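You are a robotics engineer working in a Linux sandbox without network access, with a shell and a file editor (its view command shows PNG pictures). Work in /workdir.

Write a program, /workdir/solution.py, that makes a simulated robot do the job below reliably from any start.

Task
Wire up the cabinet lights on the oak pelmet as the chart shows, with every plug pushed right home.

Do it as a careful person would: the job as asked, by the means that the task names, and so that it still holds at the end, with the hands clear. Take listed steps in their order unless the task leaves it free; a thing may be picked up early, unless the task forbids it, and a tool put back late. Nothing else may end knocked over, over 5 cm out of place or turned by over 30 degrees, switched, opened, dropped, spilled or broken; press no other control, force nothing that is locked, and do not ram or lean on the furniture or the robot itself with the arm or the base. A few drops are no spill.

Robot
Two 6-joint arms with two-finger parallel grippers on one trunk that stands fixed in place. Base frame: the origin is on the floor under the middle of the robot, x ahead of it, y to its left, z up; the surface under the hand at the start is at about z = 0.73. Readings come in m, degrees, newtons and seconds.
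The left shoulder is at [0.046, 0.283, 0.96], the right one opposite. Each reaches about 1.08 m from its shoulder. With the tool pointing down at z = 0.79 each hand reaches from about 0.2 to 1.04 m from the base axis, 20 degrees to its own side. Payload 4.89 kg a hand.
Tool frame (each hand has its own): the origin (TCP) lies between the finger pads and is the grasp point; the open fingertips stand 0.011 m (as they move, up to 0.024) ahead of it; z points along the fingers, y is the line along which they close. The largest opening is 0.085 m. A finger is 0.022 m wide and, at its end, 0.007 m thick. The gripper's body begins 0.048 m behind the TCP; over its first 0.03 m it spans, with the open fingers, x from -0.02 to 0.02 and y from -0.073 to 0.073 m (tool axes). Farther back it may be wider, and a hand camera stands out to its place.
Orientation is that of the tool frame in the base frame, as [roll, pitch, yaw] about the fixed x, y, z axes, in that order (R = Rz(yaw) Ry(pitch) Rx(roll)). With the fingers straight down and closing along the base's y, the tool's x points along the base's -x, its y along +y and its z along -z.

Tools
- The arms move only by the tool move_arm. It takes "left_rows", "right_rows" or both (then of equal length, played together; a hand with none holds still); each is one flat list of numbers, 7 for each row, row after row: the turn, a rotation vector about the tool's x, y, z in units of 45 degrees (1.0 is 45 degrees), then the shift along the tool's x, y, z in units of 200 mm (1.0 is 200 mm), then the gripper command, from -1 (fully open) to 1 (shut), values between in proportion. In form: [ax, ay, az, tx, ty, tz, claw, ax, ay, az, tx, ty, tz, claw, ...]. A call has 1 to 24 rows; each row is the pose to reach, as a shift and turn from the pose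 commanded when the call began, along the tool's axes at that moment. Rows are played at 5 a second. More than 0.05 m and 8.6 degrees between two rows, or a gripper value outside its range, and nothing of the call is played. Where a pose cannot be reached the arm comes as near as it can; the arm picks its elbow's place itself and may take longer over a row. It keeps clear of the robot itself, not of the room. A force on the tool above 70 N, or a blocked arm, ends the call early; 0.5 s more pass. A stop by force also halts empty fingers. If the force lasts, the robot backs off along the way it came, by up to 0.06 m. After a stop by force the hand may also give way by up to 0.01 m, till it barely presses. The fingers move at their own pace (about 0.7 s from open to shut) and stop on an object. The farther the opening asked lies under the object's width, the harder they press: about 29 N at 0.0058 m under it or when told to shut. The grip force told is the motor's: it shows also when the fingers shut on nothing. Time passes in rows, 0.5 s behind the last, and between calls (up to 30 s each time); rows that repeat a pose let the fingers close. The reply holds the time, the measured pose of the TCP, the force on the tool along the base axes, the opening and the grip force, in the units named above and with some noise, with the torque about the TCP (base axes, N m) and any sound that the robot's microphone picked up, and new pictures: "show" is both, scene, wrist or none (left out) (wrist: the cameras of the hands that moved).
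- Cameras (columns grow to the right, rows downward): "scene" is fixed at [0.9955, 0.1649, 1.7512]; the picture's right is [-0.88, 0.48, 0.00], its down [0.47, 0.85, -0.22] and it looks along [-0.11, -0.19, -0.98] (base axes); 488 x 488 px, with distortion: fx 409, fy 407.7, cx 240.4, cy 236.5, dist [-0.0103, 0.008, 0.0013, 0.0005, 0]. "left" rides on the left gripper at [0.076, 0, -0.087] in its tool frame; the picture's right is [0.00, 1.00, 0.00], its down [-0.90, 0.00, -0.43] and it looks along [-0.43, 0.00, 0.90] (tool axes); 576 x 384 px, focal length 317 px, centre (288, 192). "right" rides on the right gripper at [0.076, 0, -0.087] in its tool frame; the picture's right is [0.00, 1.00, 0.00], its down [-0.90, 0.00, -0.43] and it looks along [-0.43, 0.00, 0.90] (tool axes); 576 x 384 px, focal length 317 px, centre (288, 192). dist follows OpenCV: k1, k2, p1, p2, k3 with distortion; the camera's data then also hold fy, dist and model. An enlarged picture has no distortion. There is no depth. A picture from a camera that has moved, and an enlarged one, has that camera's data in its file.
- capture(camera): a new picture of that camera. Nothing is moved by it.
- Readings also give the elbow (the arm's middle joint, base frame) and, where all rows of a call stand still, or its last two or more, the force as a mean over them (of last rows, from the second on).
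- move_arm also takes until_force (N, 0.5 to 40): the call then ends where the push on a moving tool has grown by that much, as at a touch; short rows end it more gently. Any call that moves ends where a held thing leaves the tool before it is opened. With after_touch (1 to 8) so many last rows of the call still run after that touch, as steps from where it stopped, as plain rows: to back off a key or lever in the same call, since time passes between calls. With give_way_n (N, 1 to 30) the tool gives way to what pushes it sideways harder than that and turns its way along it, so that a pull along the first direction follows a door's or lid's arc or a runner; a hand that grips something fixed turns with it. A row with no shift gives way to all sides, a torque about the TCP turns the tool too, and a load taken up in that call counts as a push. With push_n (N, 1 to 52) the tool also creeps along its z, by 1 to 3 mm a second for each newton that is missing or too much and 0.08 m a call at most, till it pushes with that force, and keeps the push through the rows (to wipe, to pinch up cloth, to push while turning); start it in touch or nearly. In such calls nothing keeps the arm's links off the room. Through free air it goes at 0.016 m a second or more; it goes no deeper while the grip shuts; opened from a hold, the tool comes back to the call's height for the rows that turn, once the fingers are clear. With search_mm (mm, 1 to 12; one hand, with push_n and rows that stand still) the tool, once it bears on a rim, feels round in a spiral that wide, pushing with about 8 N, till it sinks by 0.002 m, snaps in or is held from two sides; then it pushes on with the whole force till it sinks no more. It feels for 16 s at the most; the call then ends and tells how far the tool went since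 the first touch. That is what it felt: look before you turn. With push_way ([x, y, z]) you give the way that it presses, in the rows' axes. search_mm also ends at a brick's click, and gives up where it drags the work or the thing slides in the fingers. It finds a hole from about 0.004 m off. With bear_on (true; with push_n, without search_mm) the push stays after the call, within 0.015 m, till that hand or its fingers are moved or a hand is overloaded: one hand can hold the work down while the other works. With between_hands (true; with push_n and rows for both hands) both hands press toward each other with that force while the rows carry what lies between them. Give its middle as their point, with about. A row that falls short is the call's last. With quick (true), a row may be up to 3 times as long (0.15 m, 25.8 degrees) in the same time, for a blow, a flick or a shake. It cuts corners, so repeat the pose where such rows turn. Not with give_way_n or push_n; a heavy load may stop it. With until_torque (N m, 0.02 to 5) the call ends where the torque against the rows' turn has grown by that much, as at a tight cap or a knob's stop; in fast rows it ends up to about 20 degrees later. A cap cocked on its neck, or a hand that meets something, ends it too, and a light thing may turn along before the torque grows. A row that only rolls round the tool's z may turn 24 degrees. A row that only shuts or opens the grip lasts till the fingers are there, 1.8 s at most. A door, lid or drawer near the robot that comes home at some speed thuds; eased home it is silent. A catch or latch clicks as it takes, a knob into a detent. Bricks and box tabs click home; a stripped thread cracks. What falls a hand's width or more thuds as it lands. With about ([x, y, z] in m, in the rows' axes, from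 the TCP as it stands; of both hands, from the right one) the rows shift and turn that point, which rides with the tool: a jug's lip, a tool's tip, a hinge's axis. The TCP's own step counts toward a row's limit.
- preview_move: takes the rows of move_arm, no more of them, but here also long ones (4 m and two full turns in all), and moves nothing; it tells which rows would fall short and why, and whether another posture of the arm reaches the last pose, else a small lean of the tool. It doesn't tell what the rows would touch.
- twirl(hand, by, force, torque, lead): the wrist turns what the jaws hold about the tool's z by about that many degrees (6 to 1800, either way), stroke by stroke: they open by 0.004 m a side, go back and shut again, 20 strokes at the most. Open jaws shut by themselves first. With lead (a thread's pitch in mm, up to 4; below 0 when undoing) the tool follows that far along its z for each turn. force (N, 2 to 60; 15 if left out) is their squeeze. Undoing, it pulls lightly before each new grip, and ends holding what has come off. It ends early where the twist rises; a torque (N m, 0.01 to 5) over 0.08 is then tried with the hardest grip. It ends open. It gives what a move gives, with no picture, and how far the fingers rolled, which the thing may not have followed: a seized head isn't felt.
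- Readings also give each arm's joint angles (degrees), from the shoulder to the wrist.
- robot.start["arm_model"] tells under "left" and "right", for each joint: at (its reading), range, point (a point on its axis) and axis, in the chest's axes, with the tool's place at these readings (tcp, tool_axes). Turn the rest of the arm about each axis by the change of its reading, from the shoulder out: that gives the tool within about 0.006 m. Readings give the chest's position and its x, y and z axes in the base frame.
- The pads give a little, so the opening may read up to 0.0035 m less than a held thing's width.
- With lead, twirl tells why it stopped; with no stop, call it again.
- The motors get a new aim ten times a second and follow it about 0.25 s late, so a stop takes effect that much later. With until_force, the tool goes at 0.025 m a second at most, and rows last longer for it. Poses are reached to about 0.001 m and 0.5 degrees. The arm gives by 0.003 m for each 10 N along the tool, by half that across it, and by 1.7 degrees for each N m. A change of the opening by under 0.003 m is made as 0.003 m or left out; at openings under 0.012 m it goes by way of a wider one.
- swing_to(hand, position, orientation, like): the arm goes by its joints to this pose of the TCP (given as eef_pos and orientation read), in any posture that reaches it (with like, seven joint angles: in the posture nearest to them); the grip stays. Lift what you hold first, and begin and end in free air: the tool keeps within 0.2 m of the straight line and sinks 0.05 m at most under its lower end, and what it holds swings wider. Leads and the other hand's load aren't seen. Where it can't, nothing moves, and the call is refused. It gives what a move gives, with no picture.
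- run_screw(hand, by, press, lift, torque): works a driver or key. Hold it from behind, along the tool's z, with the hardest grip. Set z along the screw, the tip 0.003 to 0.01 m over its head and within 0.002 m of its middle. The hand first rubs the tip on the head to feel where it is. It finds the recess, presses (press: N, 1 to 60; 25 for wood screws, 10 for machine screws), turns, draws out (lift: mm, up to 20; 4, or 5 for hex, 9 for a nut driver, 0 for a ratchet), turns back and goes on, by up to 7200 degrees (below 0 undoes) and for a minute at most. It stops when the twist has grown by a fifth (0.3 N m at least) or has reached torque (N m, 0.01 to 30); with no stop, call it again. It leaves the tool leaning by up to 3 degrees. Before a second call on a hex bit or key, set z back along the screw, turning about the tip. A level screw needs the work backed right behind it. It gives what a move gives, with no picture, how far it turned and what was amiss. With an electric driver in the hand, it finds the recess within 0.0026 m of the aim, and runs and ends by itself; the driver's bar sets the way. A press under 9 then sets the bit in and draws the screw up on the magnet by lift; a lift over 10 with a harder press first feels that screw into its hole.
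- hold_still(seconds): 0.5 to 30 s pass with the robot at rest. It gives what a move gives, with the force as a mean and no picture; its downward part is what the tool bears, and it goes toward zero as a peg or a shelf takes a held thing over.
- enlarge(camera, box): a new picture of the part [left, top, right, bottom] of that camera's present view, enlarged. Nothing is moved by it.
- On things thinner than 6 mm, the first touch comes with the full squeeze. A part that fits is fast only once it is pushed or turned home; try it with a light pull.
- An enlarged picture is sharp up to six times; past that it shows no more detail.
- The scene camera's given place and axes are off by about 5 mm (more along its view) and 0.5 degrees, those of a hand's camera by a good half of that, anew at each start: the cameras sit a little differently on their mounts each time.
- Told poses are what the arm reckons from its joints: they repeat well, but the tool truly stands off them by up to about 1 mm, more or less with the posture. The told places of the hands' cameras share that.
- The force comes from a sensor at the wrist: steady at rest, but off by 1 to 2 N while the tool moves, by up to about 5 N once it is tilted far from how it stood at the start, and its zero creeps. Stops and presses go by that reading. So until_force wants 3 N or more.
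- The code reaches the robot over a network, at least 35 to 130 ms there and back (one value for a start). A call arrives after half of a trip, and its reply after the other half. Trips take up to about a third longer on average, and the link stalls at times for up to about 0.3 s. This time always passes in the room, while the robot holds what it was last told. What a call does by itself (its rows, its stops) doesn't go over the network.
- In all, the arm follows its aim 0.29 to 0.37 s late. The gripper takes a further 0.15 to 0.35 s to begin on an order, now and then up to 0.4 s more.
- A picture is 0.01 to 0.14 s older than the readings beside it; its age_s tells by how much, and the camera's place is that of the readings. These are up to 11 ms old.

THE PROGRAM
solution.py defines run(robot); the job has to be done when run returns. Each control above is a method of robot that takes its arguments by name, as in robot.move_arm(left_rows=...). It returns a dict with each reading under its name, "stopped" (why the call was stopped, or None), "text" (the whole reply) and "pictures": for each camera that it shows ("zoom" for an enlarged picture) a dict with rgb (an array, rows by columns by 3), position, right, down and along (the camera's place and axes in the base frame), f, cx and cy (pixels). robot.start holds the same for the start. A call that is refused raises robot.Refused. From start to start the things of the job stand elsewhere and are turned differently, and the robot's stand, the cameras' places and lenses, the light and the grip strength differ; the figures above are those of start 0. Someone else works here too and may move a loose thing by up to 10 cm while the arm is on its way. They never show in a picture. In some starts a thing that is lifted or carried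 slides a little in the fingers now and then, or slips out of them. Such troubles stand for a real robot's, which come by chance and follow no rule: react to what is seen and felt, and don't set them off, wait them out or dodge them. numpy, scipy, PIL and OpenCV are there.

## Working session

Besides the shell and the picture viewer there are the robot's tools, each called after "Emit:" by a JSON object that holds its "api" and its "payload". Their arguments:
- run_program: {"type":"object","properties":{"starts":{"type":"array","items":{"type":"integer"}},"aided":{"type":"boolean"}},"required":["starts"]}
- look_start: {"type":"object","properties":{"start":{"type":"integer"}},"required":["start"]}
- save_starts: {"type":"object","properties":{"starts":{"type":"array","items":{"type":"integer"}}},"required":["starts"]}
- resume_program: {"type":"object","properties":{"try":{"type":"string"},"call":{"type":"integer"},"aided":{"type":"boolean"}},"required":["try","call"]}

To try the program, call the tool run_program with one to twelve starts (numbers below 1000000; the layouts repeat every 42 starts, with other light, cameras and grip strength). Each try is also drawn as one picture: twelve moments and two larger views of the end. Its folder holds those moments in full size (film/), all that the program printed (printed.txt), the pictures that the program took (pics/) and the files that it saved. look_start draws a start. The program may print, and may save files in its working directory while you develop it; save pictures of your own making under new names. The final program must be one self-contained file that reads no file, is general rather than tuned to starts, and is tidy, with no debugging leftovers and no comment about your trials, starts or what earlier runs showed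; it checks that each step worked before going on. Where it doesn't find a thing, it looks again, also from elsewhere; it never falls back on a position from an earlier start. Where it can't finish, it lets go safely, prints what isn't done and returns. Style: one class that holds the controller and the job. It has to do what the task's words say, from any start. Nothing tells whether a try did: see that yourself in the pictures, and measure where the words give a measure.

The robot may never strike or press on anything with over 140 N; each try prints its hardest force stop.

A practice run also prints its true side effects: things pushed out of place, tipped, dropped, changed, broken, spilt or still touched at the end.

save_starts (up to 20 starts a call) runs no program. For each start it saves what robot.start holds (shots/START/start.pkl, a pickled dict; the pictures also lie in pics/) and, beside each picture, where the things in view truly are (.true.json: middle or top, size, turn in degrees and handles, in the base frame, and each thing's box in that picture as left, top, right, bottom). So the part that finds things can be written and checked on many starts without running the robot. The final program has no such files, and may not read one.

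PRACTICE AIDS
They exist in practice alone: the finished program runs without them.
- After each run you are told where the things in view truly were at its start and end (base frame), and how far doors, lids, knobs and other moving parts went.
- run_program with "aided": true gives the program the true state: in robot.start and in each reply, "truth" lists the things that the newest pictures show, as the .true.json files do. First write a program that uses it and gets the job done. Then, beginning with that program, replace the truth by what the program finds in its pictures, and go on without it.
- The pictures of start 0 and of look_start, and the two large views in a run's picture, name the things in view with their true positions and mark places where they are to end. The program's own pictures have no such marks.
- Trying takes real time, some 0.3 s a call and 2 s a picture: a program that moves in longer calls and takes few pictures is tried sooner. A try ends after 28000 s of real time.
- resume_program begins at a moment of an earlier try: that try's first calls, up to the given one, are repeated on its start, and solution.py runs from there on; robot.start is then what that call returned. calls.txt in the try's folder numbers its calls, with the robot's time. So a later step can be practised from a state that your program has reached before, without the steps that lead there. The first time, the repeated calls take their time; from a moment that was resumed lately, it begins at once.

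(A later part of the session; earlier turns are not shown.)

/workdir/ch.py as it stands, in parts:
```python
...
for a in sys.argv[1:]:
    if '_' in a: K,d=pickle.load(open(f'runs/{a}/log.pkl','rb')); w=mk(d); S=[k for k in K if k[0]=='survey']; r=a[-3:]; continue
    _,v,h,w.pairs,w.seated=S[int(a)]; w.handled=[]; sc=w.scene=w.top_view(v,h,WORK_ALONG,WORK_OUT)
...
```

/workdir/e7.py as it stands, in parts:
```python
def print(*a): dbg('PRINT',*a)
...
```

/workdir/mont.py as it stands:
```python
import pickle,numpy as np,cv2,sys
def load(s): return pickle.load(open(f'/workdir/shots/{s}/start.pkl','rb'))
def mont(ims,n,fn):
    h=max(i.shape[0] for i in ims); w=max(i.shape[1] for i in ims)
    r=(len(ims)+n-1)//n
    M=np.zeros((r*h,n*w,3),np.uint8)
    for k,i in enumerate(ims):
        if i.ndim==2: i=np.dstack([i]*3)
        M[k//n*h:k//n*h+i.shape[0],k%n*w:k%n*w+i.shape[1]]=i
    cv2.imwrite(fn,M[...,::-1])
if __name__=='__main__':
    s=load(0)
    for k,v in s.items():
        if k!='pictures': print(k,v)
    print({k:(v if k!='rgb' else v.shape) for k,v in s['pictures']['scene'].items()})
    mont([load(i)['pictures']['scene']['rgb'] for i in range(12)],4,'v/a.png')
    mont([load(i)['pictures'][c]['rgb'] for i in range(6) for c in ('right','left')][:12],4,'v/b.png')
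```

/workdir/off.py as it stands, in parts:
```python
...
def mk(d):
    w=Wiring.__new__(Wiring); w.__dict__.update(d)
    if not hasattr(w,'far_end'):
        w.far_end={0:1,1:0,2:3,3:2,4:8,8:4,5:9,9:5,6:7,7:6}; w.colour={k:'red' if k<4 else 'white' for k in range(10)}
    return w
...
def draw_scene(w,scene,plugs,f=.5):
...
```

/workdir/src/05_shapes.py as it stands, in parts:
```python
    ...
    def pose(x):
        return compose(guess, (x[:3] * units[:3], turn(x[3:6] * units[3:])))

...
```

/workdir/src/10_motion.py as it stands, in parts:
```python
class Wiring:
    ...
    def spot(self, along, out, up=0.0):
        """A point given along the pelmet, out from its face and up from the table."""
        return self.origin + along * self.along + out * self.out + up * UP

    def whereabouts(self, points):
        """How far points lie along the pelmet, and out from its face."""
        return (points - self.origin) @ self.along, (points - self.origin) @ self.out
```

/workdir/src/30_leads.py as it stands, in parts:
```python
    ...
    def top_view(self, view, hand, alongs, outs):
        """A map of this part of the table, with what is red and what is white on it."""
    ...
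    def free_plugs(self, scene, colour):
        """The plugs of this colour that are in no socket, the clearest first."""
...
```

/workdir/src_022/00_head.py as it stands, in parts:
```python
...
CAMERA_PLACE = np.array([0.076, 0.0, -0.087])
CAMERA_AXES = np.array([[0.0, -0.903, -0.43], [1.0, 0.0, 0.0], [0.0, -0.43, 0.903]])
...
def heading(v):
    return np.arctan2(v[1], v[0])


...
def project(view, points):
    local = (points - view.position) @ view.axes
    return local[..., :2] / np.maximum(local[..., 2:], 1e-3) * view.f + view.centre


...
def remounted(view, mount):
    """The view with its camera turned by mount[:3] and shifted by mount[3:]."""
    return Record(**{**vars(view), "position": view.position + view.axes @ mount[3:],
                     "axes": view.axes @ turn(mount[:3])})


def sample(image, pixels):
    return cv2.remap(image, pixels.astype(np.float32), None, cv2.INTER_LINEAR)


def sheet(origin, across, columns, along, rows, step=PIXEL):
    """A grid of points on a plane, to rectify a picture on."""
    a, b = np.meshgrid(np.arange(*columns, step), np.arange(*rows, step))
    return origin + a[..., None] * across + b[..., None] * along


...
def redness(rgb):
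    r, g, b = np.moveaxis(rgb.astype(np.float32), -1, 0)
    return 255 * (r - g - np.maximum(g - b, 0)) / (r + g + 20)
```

```bash
cd /workdir && cat src/*.py > solution.py; cp -r src src_026; cat > s.sh <<'EOF'
#!/bin/bash
# brief summary of a batch
for d in runs/$1_*; do echo "== ${d#runs/} snaps $(grep -c '^ push' $d/out.txt) $(grep -o "'heard': '[^']*'" $d/out.txt | grep -v "a snap'" | sort | uniq -c | tr '\n' ' ')"
awk '/^survey/{s=$2} /^TAKE/{for(i=1;i<=NF;i++) if($i=="->") printf "%s%s ", $(i+1), ($NF=="True"?"":"~")} /^(PRINT|CRASH|SLID|NOSNAP|REPUSH|TOW|DOUBT|NOTHOME|[A-Za-z]*Error)/{l=$0; sub(/PRINT (Trying again: )?/,"",l); if(l~/^All leads/) l="OK"; if(l~/^TOW/) l="TOW " $NF; printf "[%s:%s] ", s, substr(l,1,48)} END{print ""}' $d/out.txt; done
EOF
./s.sh 026
```

```text
== 026_start254 snaps 10      10 'heard': 'snap' 
2 3 0 1 9 5~ 5 7 6 4 8 [10:OK] 
== 026_start256 snaps 10      10 'heard': 'snap' 
6 [1:TOW 9.1] [2:TOW 5.7] [2:the lead is caught or has slipped.] [3:TOW 8.9] [4:TOW 3.6] 7 2 3 9 5 [10:TOW 1.1] 8 4 0 1 [14:REPUSH [0.1 0.1 1.7] [0.3 0.8 0.1] False [-0.   ] [14:NOTHOME 9 [-1.9  0.4 -0.3] [ 2.3 -1.6  0. ] 139] [14:NOSNAP [-2.   0.2  0.6] [ 0.1 -0.  -0.1] False [] [14:OK] 
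== 026_start258 snaps 10      10 'heard': 'snap' 
7 6 5 9 2 3 [5:something is in the fingers' way.] [6:TOW 0.9] 3 8 4 0 1 [11:OK] 
== 026_start263 snaps 10      10 'heard': 'snap' 
[0:TOW 4.4] 6 7 2 3 [5:TOW 1.2] 4 8 0 1 [10:TOW 1.7] [11:TOW 1.8] 9 5 [13:OK] 
== 026_start264 snaps 10      10 'heard': 'snap' 
9 5 2 [2:the plug is not where it was seen.] 7 6 8 4 1 3 2 [10:TOW 21.5] 0 [11:something is in the fingers' way.] [12:TOW 12.4] [12:the lead is caught or has slipped.] [13:TOW 11.1] [13:the lead is caught or has slipped.] [14:TOW 18.5] [14:the lead is caught or has slipped.] 0 [15:something is in the fingers' way.] [16:TOW 25.3] 0 [17:REPUSH [-1.2  0.5  1.7] [ 0.4 -0.5  0. ] False [] [17:REPUSH [-0.7  0.   1.5] [ 0.  -0.4  0. ] False [] [17:REPUSH [-0.5 -0.   0.8] [0.2 0.2 0.1] False [-0.] [17:REPUSH [0.2 0.2 2.4] [-0.2  0.8  0. ] False [0.2] [17:REPUSH [-0.4  0.5  0.4] [-0.1  0.3  0.2] False [] [17:REPUSH [-0.6  0.1  1.1] [-0.2 -0.1 -0.2] False [] [17:REPUSH [-1.   0.3 -2.3] [-0.2  0.4  0.2] False [] [17:REPUSH [-1.2  0.  -1.1] [-0.   0.1 -0.2] False [] [17:REPUSH [-0.5  0.2  0.4] [-0.2  0.1  0. ] False [] [17:OK] 
== 026_start265 snaps 10      10 'heard': 'snap' 
2 3 8 [3:TOW 3.2] 4 6 [5:the right arm has no clear way.] 7 1 0 5 5 [10:the fingers did not shut on the plug alone.] [11:TOW 3.6] 5 [13:no plug that is needed can be taken.] [14:TOW 9.8] 9 7 6 [17:OK] 
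== 026_start278 snaps 10      10 'heard': 'snap' 
2 3 0 1 9~ 9 5 6 7 8 4 [10:OK] 
== 026_start282 snaps 10      10 'heard': 'snap' 
9 [1:TOW 5.9] 5 [3:TOW 1.8] [4:TOW 1.2] 4 8 7 6 3 2 0 1 [12:OK] 
== 026_start284 snaps 10      10 'heard': 'snap' 
9 5 0 1 4 [5:TOW 2.1] 8 6 [8:TOW 3.6] 7 2 3 [11:OK] 
== 026_start285 snaps 10      10 'heard': 'snap' 
9 5 6 7 3 [5:TOW 5.3] [6:TOW 6.0] 2 0 1 8 [10:there is less room to take the plug than it seem] [11:TOW 1.4] 8 4 [13:OK] 
== 026_start288 snaps 10      10 'heard': 'snap' 
2 3 8 4 [4:TOW 2.5] 7 6 5 9~ 9 [10:TOW 5.3] 0 1 [12:OK] 
== 026_start291 snaps 10      10 'heard': 'snap' 
[0:TOW 5.7] 4 8 6 [4:TOW 6.7] 7 [6:TOW 0.9] 3 [8:TOW 4.8] 2 0 1 5 9 [13:OK] 
```

```bash
cd /workdir && cat > sv3.py <<'EOF'
from off import *
import re
ims=[]
for a in sys.argv[1:]:
    if '_' in a:
        K,d=pickle.load(open(f'runs/{a}/log.pkl','rb')); w=mk(d); S=[k for k in K if k[0]=='survey']; r=a[-3:]; acts={}; i=-1; x=200
        for l in open(f'runs/{a}/out.txt'):
            if l.startswith('survey'): i+=1
            if l.startswith(('TAKE','TOW')): acts[i]=(l[:3],[float(v) for v in re.findall(r'-?\d+\.?\d*',l)])
        continue
    _,v,h,pairs,seated=S[int(a)]
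    im=cv2.resize(sample(v.rgb,project(v,sheet(w.spot(0,0,.004),w.along,(-.48,.45),w.out,(0,.29)))),None,fx=.5,fy=.5,interpolation=cv2.INTER_AREA)
    if int(a) in acts:
        t,n=acts[int(a)]; p=np.array(n[:2]); q=np.array(n[2:4]) if t=='TOW' else np.array([w.whereabouts(w.sockets[h][int(n[2])])[0]*1e3,3])
        cv2.arrowedLine(im,tuple((p+[480,0]).astype(int)),tuple((q+[480,0]).astype(int)),(0,255,0) if t=='TOW' else (0,0,255),1,cv2.LINE_AA)
        x=int(np.clip((2*p[0]+q[0])/3+280,0,im.shape[1]-400))
    im=im[:,x:x+400].copy(); cv2.putText(im,r+':'+a,(5,283),0,.6,(255,255,0),2); ims.append(im)
mont(ims,4,'v/a.png')
EOF
python sv3.py 026_start264 0 2 7 8 9 10 11 12 13 14 15 16 17 026_start265 5 6
```

```text
(no output)
```

View /workdir/v/a.png

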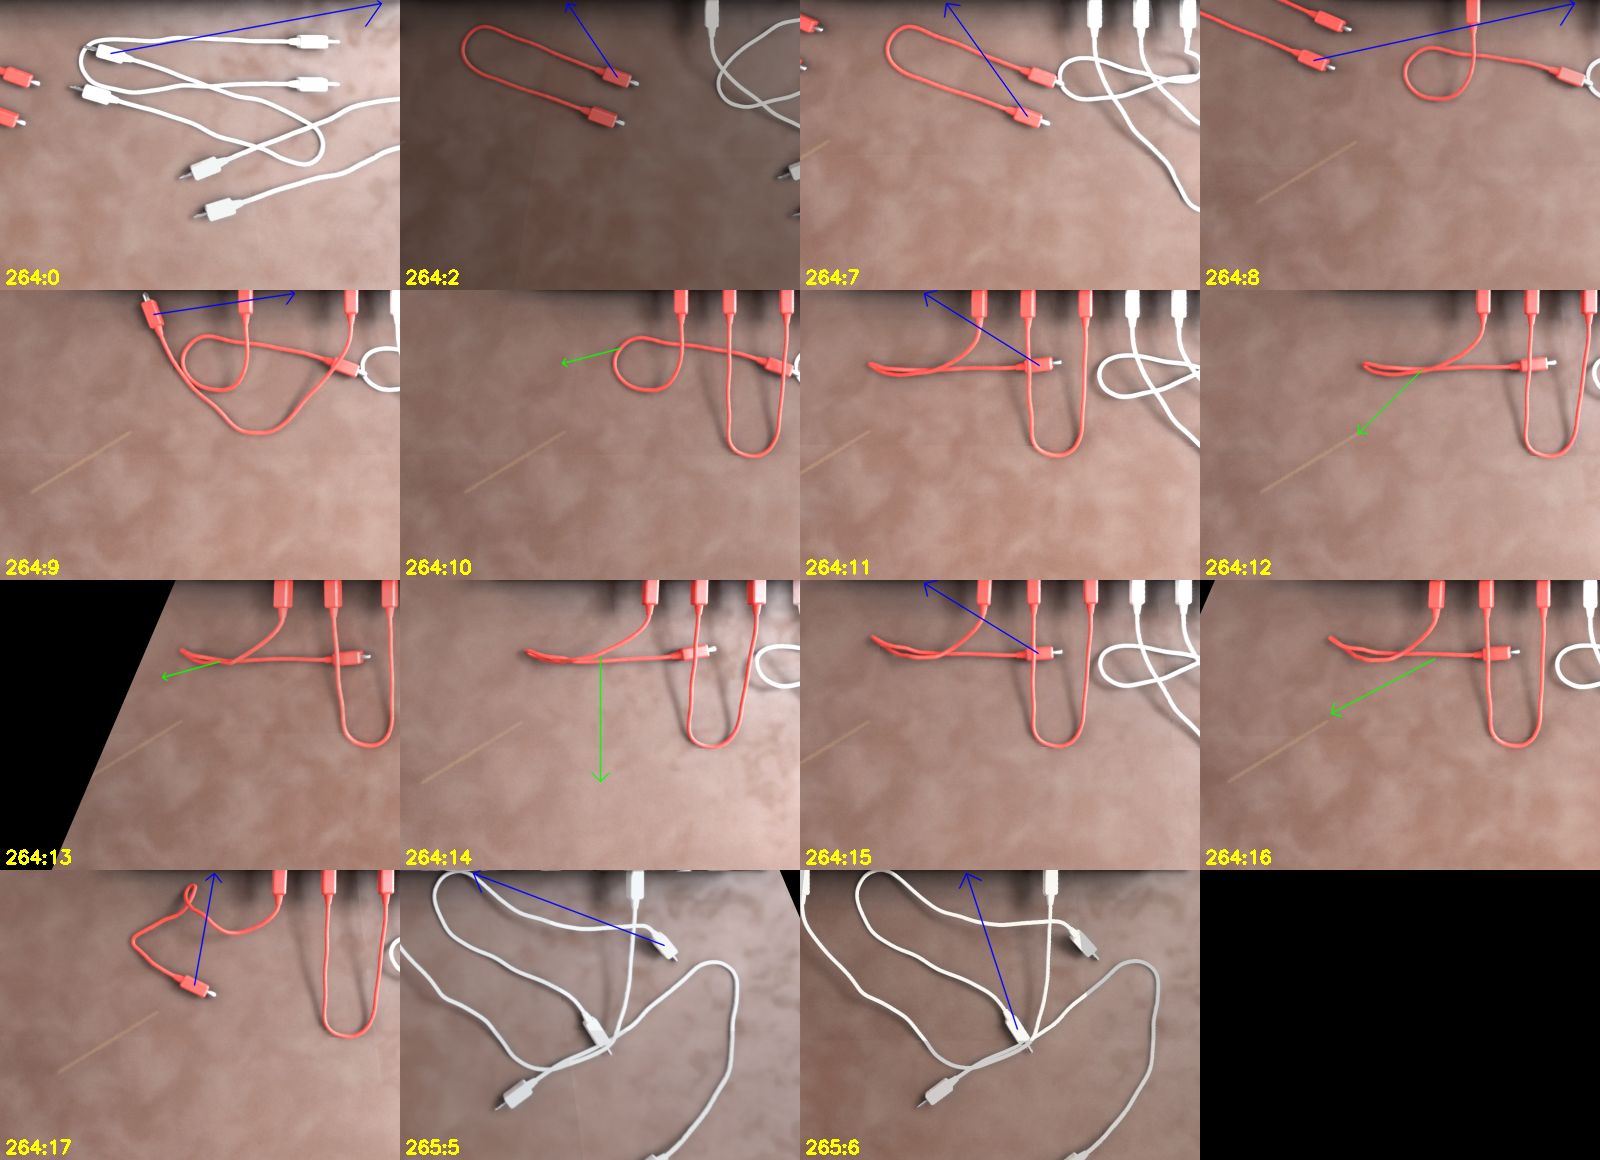

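```bash
cd /workdir && sed -n '/^survey 2 /,/^survey 3 /p' runs/026_start264/out.txt | cut -c1-150; sed -n '/^survey 5 /,/^survey 6 /p' runs/026_start265/out.txt | cut -c1-170;  grep -B3 -A6 "^NOTHOME" runs/026_start256/out.txt | cut -c1-150; python sv3.py 026_start265 2 3 4 7 9 10 11 12 13 14 15 16 026_start256 0 1 2 3
```

```text
survey 2 left call 159 t 220.4 [5, 9]
  seen red (-323,22,-114)>3:155 (-97,116,-109)>2:155 (-83,77,-109)>1:155 (-340,60,-114)>0:155
  seen white (103,168,110)>1:231 (119,209,100)>0:231 (267,78,-89)>3:231 (214,40,-104)>2:231
TAKE red [-83.  77.] -> 2 right 1.8 True
PRINT Trying again: the plug is not where it was seen.
survey 3 right call 170 t 238.9 [5, 9]
survey 5 right call 237 t 386.6 [2, 3, 4, 8]
  seen red (-323,72,-125)>1:inf (-299,37,-125)>0:inf
  seen white (227,299,129)>1:178 (97,224,129)>0:178 (178,164,-145)>3:178 (243,75,-135)>2:178
TAKE white [243.  75.] -> 6 right 2.5 True
  fit 40 1 [640.3 219.4 735.7] [ 5.7  0.1 48.2] 0.68 | tool [ 28.4  -3.1 113.1] [-174.5   -0.1  176.5]
PRINT Trying again: the right arm has no clear way.
survey 6 left call 248 t 405.5 [2, 3, 4, 8]
  fit 137 2 [677.1 210.6 758.7] [   1.8    1.3 -179.6] 0.62 | tool [ 28.3 -30.  104.7] [173.2 -15.1  -1.4]
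  fit 138 2 [678.9 210.6 758.7] [   2.1    0.2 -179.7] 0.54 | tool [ 26.7 -30.  104.2] [173.5 -14.1  -1.4]
  fit 139 2 [679.5 210.7 758.8] [   2.3   -1.6 -179.9] 0.69 | tool [ 26.1 -29.9 104. ] [173.7 -12.3  -1.5]
NOTHOME 9 [-1.9  0.4 -0.3] [ 2.3 -1.6  0. ] 139
NOSNAP [-2.   0.2  0.6] [ 0.1 -0.  -0.1] False [ 2.7 -0.  -0.1] [-0.1 -0.8  0.1] False
  fit 140 1 [677.5 211.  761. ] [  1.3   9.4 179.9] 0.76 | tool [30.  -0.2 95.7] [-178.6  -23.6    0.2]
  fit 141 1 [678.3 211.  760.3] [  0.4  -6.6 179.9] 0.9 | tool [29.1 -0.1 96.3] [-179.5   -7.6    0.2]
  fit 142 1 [678.9 211.  758.7] [  0.7  -3.1 179.9] 0.9 | tool [28.1 -0.1 97.7] [-179.2  -11.1    0.2]
 inspect 9 [-0.7  0.1  1.2] [ 0.4 -6.6 -0.1] 142
PRINT All leads are plugged in as the chart shows.
```

View /workdir/v/a.png

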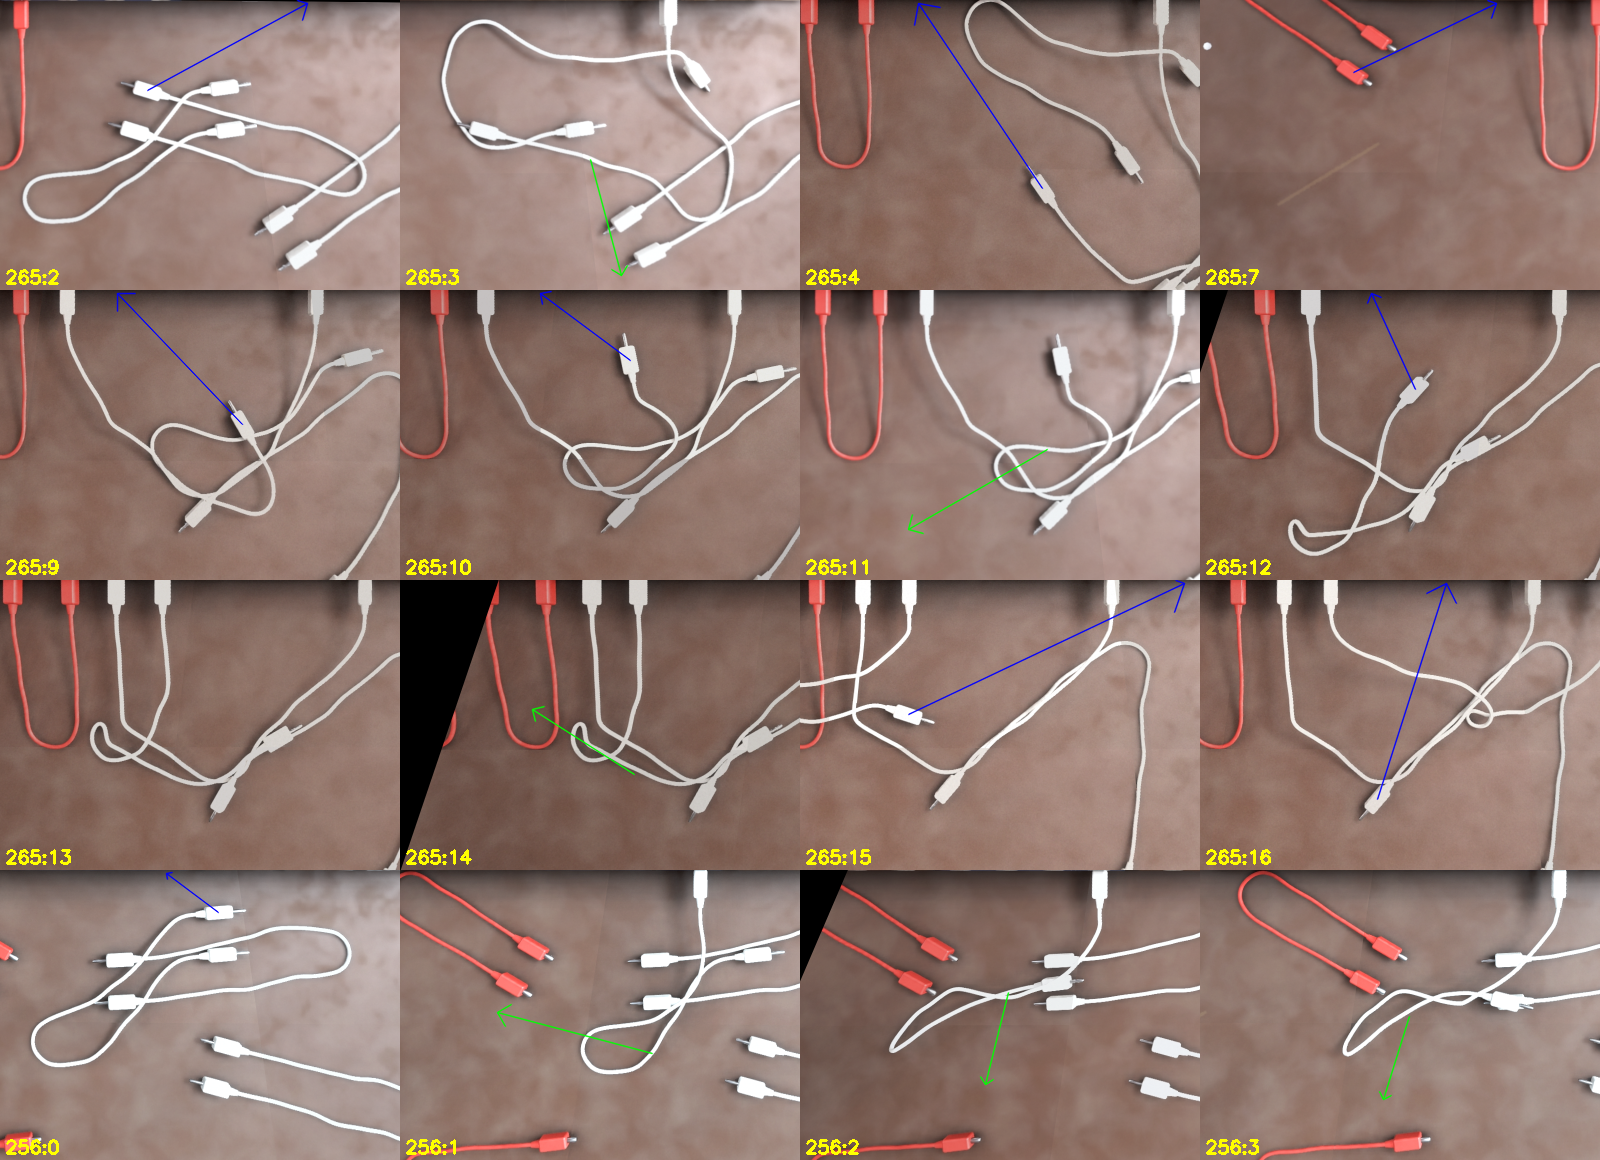

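```bash
cd /workdir && cat > st8.py <<'EOF'
import glob,re,collections,sys
T=collections.defaultdict(collections.Counter); big=[]
for f in sorted(sum((glob.glob(f'runs/{b}_*/out.txt') for b in sys.argv[1:]),[])):
    for b in open(f).read().split('\nsurvey ')[0:]:
        m=re.search(r'^TAKE .* (\S+) (True|False)$',b,re.M); e=re.search(r'Trying again: (.*)\.',b)
        if m:
            c=float(m[1]); t=re.search(r'^ took (\S+) (\w+)',b,re.M)
            out='in' if '\n push' in b else e[1][:26] if e else 'slid' if 'SLID' in b else 'laid'
            T['direct' if m[2]=='True' else 'indirect',min(int(c//4)*4,20)][out]+=1
            if m[2]=='True' and out not in('in',): big.append(f[5:8]+'_'+f.split('start')[1][:-8]+':'+b.split()[0 if b[0].isdigit() else 1]+' '+m[1]+' '+(t[1] if t else '')+' '+out)
        m=re.search(r'^TOW .* (\S+)$',b,re.M)
        if m: T['tow',min(int(float(m[1])//4)*4,20)][e[1][:26] if e else 'ok']+=1
for k in sorted(T): print(k,dict(T[k]))
print(' | '.join(big))
EOF
python st8.py 017 020 022 026; sed -n '/^survey 9 /,/^survey 11 /p' runs/026_start265/out.txt | cut -c1-130; ls runs/026_start264/pics | sed -n '1,400p' | grep -E "^(16[0-9])" | tr '\n' ' '
```

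```text
('direct', 0) {'in': 411, 'laid': 4, 'slid': 4, 'there is less room to take': 1, 'the plug is not where it w': 1, 'the right arm has no clear': 1, 'the fingers did not shut o': 1}
('direct', 4) {'in': 50, 'the lead is caught or has ': 1, 'slid': 1, 'laid': 5, 'something is in the finger': 1, 'there is less room to take': 1}
('direct', 8) {'in': 12, 'laid': 1, 'the fingers did not shut o': 1}
('direct', 12) {'in': 3, 'laid': 1}
('direct', 16) {'something is in the finger': 3}
('direct', 20) {'there is less room to take': 1}
('indirect', 8) {'laid': 1}
('indirect', 12) {'laid': 2}
('indirect', 16) {'laid': 4}
('indirect', 20) {'laid': 3}
('tow', 0) {'ok': 29, 'the lead is caught or has ': 3, 'a cord hangs on the finger': 1}
('tow', 4) {'ok': 14, 'the lead is caught or has ': 9}
('tow', 8) {'the lead is caught or has ': 8, 'the fingers did not shut o': 1, 'ok': 5}
('tow', 12) {'the lead is caught or has ': 3, 'ok': 1}
('tow', 16) {'the lead is caught or has ': 3}
('tow', 20) {'the lead is caught or has ': 5, 'the fingers did not shut o': 3, 'ok': 2}
017_168:10 3.6 3.7 laid | 017_174:4 6.5 6.6 the lead is caught or has  | 017_186:7 3.6 5.9 slid | 017_186:8 3.2 4.5 laid | 017_190:0 1.3 1.3 slid | 017_192:9 7.9 6.7 slid | 020_194:7 12.1 17.3 laid | 020_194:13 6.6 6.7 laid | 020_199:7 11.8 17.2 laid | 020_200:9 3.1  there is less room to take | 020_201:10 7.0 3.4 laid | 020_201:11 0.5 0.2 laid | 020_202:8 3.5 3.2 laid | 022_207:9 7.8 14.7 laid | 022_207:14 10.0  the fingers did not shut o | 022_207:25 20.7  there is less room to take | 022_207:36 16.5  something is in the finger | 022_214:15 3.2 3.0 slid | 022_227:2 1.0 0.9 slid | 026_258:5 5.0  something is in the finger | 026_264:2 1.8  the plug is not where it w | 026_264:11 17.1  something is in the finger | 026_264:15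 18.1  something is in the finger | 026_265:5 2.5  the right arm has no clear | 026_265:6 6.0 8.6 laid | 026_265:9 5.8 4.6 laid | 026_265:10 0.3  the fingers did not shut o | 026_285:10 7.8  there is less room to take
survey 9 left call 341 t 630.3 [0, 1, 2, 3, 4, 8]
  seen white (249,67,-75)>2:162 (223,299,139)>3:162 (134,134,29)>0:162 (89,222,134)>1:162
TAKE white [134. 134.] -> 5 left 5.8 True
  fit 68 1 [698.7 115.  735.7] [  -0.5    0.  -149.8] 0.9 | tool [ 41.7   0.8 113.2] [179.7  -0.4 179.8]
  fit 69 2 [698.9 115.5 737.8] [  -2.4    2.  -150.4] 0.81 | tool [ 2.1  0.5 45.2] [177.5  -1.9   0.5]
  fit 70 2 [698.8 115.5 737.9] [  -2.4    0.8 -150.4] 0.82 | tool [ 2.1  0.5 45.1] [177.5  -0.7   0.5]
  fit 71 2 [699.5 115.8 741.6] [  -2.2   -5.4 -150.1] 0.73 | tool [ 1.3  0.4 41.4] [177.7   5.5   0.2]
 took 4.6 True [ 5.5  0.  19.7] [180.   0.   0.] 0.0125 
  fit 72 1 [623.4 -11.1 784.2] [  -0.     0.8 -178.9] 0.95 | tool [ 5.9  0.  19.7] [179.7  -0.5  -0.7]
 held [ 5.9  0.  19.7] [180.   -0.5   0. ] 72
   # 355 677.0 left {'push_n': 16, 'search_mm': 4} stopped in row 3 (left hand): it sank and bears again, or is held from two  [0.
LAID [100.  75.]
survey 10 left call 370 t 704.1 [0, 1, 2, 3, 4, 8]
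  seen white (223,299,139)>2:183 (239,83,-80)>3:183 (90,223,134)>0:183 (99,70,9)>1:183
TAKE white [99. 70.] -> 5 left 0.3 True
  fit 74 1 [635.1  80.4 735.7] [   1.3    0.  -171.2] 0.51 | tool [ 40.8   2.5 113.4] [-178.8    0.1    1.2]
  fit 75 2 [635.   79.3 736.4] [  29.4    4.4 -168.2] 0.7 | tool [ 6.2 -1.  43.7] [-150.7   -4.4   -2.7]
  fit 76 2 [634.9  79.3 737.2] [  28.4    4.2 -168.3] 0.7 | tool [ 6.3 -1.1 42.9] [-151.7   -4.2   -2.7]
  fit 77 2 [634.8  79.3 737.5] [  28.     3.1 -168.3] 0.68 | tool [ 6.3 -1.1 42.6] [-152.1   -3.2   -2.7]
PRINT Trying again: the fingers did not shut on the plug alone.
survey 11 right call 390 t 740.8 [0, 1, 2, 3, 4, 8]
161_zoom.json 161_zoom.png 
```

```bash
cd /workdir && grep "# 355" runs/026_start265/out.txt | cut -c1-520; cat > cu.py <<'EOF'
from off import *
import json
r='runs/026_start264'; K,d=pickle.load(open(r+'/log.pkl','rb')); w=mk(d); w.seated={5,9}
j=json.load(open(r+'/pics/161_zoom.json')); print({k:v for k,v in j.items()})
rgb=cv2.imread(r+'/pics/161_zoom.png')[...,::-1].copy()
axes=Rotation.from_matrix(np.transpose([j['right'],j['down'],j['along']])).as_matrix(); ta=axes@CAMERA_AXES.T
v=remounted(Record(rgb=rgb,position=np.array(j['position']),axes=axes,f=j['f'],centre=np.array([j['cx'],j['cy']])-.5,tool=(np.array(j['position'])-ta@CAMERA_PLACE,ta),opening=.085),w.mount['right'])
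sc=w.top_view(v,'right',(-.173,.007),(-.013,.167)); P=w.free_plugs(sc,'red'); print([(np.round(w.whereabouts(p.pose[0]),3),p.score,np.degrees(heading(p.pose[1][:,0]))) for p in P])
mont(draw_scene(w,sc,P,1),2,'v/a.png')
EOF
python cu.py
```

```text
   # 355 677.0 left {'push_n': 16, 'search_mm': 4} stopped in row 3 (left hand): it sank and bears again, or is held from two  [0.593, -0.0096, 0.7824] [-179.9, 0.2, -179.5] [1.0, -0.7, -0.6] 0.0125 {'the left tool went since the first touch': [-0.005, -0.0001, 0.0034], 'stopped in row 3 (left hand)': 'it sank and bears again, or is held from two sides; the commanded pose is now the measured one'}
{'position': [0.6015, -0.0108, 0.8931], 'right': [-0.0036, 1.0, -0.0018], 'down': [0.903, 0.0041, 0.4298], 'along': [0.4298, -0.0, -0.903], 'f': 949.9, 'cx': 288.0, 'cy': 63.0, 'age_s': 0.029}
[]
```

View /workdir/v/a.png

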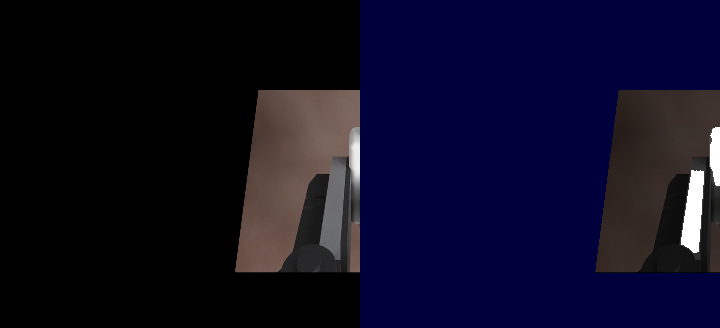

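```bash
cd /workdir && n=$(for f in runs/026_start264/pics/1[6-8]?_zoom.json; do python -c "
import json,sys; j=json.load(open('$f'))
if j['f']<700 and j['position'][2]<1: print('$f'.split('/')[-1][:3])"; done | head -1); echo $n; sed -i "s/161_zoom/${n}_zoom/g" cu.py; python cu.py
```

```text
188
{'position': [0.6791, -0.1367, 0.937], 'right': [-0.938, 0.3467, 0.0028], 'down': [0.3145, 0.8475, 0.4275], 'along': [0.1458, 0.4018, -0.904], 'f': 633.3, 'cx': 290.0, 'cy': 368.0, 'age_s': 0.04}
[(array([-0.099,  0.116]), 0.9177329540252686, 70.0)]
```

View /workdir/v/a.png

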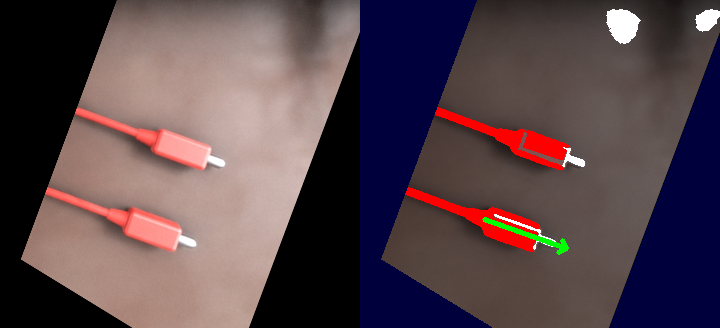

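```bash
cd /workdir && cat >> cu.py <<'EOF'
im=sample(v.rgb,project(v,sc.grid)); print(redness(im)[128:172:2,180].round()); print(im[148:160:2,180])
EOF
python cu.py | tail -8; grep -h "since the first touch" runs/0{17,20,22,26}_*/out.txt | grep -v snap | grep -o "went since the first touch': \[[^]]*\]" | sed 's/.*\[//;s/\]//' | awk -F, '{z=$3*1000; y=$2*1000; r=sqrt(z*z+y*y); b=int(r); h[b]++} END{for(k in h) print k,h[k]}' | sort -n | tr '\n' ';'; for s in 017_start168:10 017_start186:8 020_start194:13 020_start201:10 020_start201:11 020_start202:8; do r=${s%:*}; i=${s#*:}; echo "-- $s"; sed -n "/^survey $i /,/^survey $((i+1)) /p" runs/$r/out.txt | grep -E "took|held|push_n" | sed 's/stopped in row 3 ([a-z]* hand)//g' | cut -c1-260; done
```

```text
[(array([-0.099,  0.116]), 0.9177329540252686, 70.0)]
[20. 16. 22. 42. 60. 40. 46. 48. 48. 48. 49. 47. 49. 48. 47. 58. 93. 90. 35. 18. 19. 14.]
[[252 164 160]
 [254 168 164]
 [254 165 161]
 [253 166 162]
 [254 168 164]
 [255 151 144]]
0 221;1 22;2 6;3 2;4 1;5 1;6 2;7 1;-- 017_start168:10
 took 3.7 True [ 6.1 -0.  19.9] [180.   -0.2   0. ] 0.0124 
 held [ 6.4  0.  21.3] [180.   -0.6   0. ] 102
   # 401 692.0 left {'push_n': 16, 'search_mm': 4} : it sank and bears again, or is held from two  [0.6888, 0.1828, 0.7794] [179.7, 2.7, -179.8] [1.0, -1.0, 0.0] 0.0124 {'the left tool went since the first touch': [-0.006, 0.0008, -0.003], '': 'it sank and bea
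-- 017_start186:8
 took 4.5 True [ 6.3  0.  22.8] [180.    0.2   0. ] 0.0125 retreat
 held [ 4.8  0.  23.1] [180.    0.3   0. ] 84
   # 330 542.3 right {'push_n': 16, 'search_mm': 4}  [0.596, -0.0652, 0.7845] [-178.6, 1.3, -179.8] [8.3, -1.1, -0.7] 0.0125 {'the right tool went since the first touch': [0.0, 0.0004, 0.0006]}
-- 020_start194:13
 took 6.7 True [10.3  0.  17.9] [180.   0.   0.] 0.0123 retreat
 held [11.2  0.  20. ] [180.  -0.   0.] 110
   # 461 847.6 left {'push_n': 16, 'search_mm': 4} : it sank and bears again, or is held from two  [0.5975, 0.3608, 0.7856] [-179.8, -0.1, 179.7] [-0.7, 1.7, -1.0] 0.0123 {'the left tool went since the first touch': [-0.0045, -0.0002, 0.0054], '': 'it sank and
-- 020_start201:10
 took 3.4 True [ 4.5 -0.  18.9] [180.   -0.2   0. ] 0.0126 retreat
 held [ 5.1 -0.  19.3] [180.   -0.6   0. ] 96
   # 400 746.2 left {'push_n': 16, 'search_mm': 4} : it sank and bears again, or is held from two  [0.5915, 0.0025, 0.7832] [-179.9, 0.0, 180.0] [1.8, -0.5, -0.4] 0.0126 {'the left tool went since the first touch': [-0.0055, -0.0003, 0.004], '': 'it sank and b
-- 020_start201:11
 took 0.2 True [ 5.4  0.  18.7] [180.  -0.   0.] 0.0126 
 held [ 4.2  0.  18.3] [180.   -0.1   0. ] 102
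   # 429 814.3 right {'push_n': 16, 'search_mm': 6}  [0.5962, -0.0043, 0.7801] [-180.0, 0.6, 179.9] [7.2, -1.8, -2.3] 0.0126 {'the right tool went since the first touch': [0.0, -0.0061, 0.001]}
-- 020_start202:8
 took 3.2 True [ 6.7  0.  19.4] [180.   -0.3   0. ] 0.0126 retreat
 held [ 6.9 -0.  19.7] [180.   -0.3   0. ] 85
   # 349 614.6 left {'push_n': 16, 'search_mm': 4} : it sank and bears again, or is held from two  [0.5912, 0.261, 0.7826] [-180.0, -0.1, -179.8] [0.9, -1.3, -1.7] 0.0126 {'the left tool went since the first touch': [-0.0059, 0.0, -0.0001], '': 'it sank and be
```

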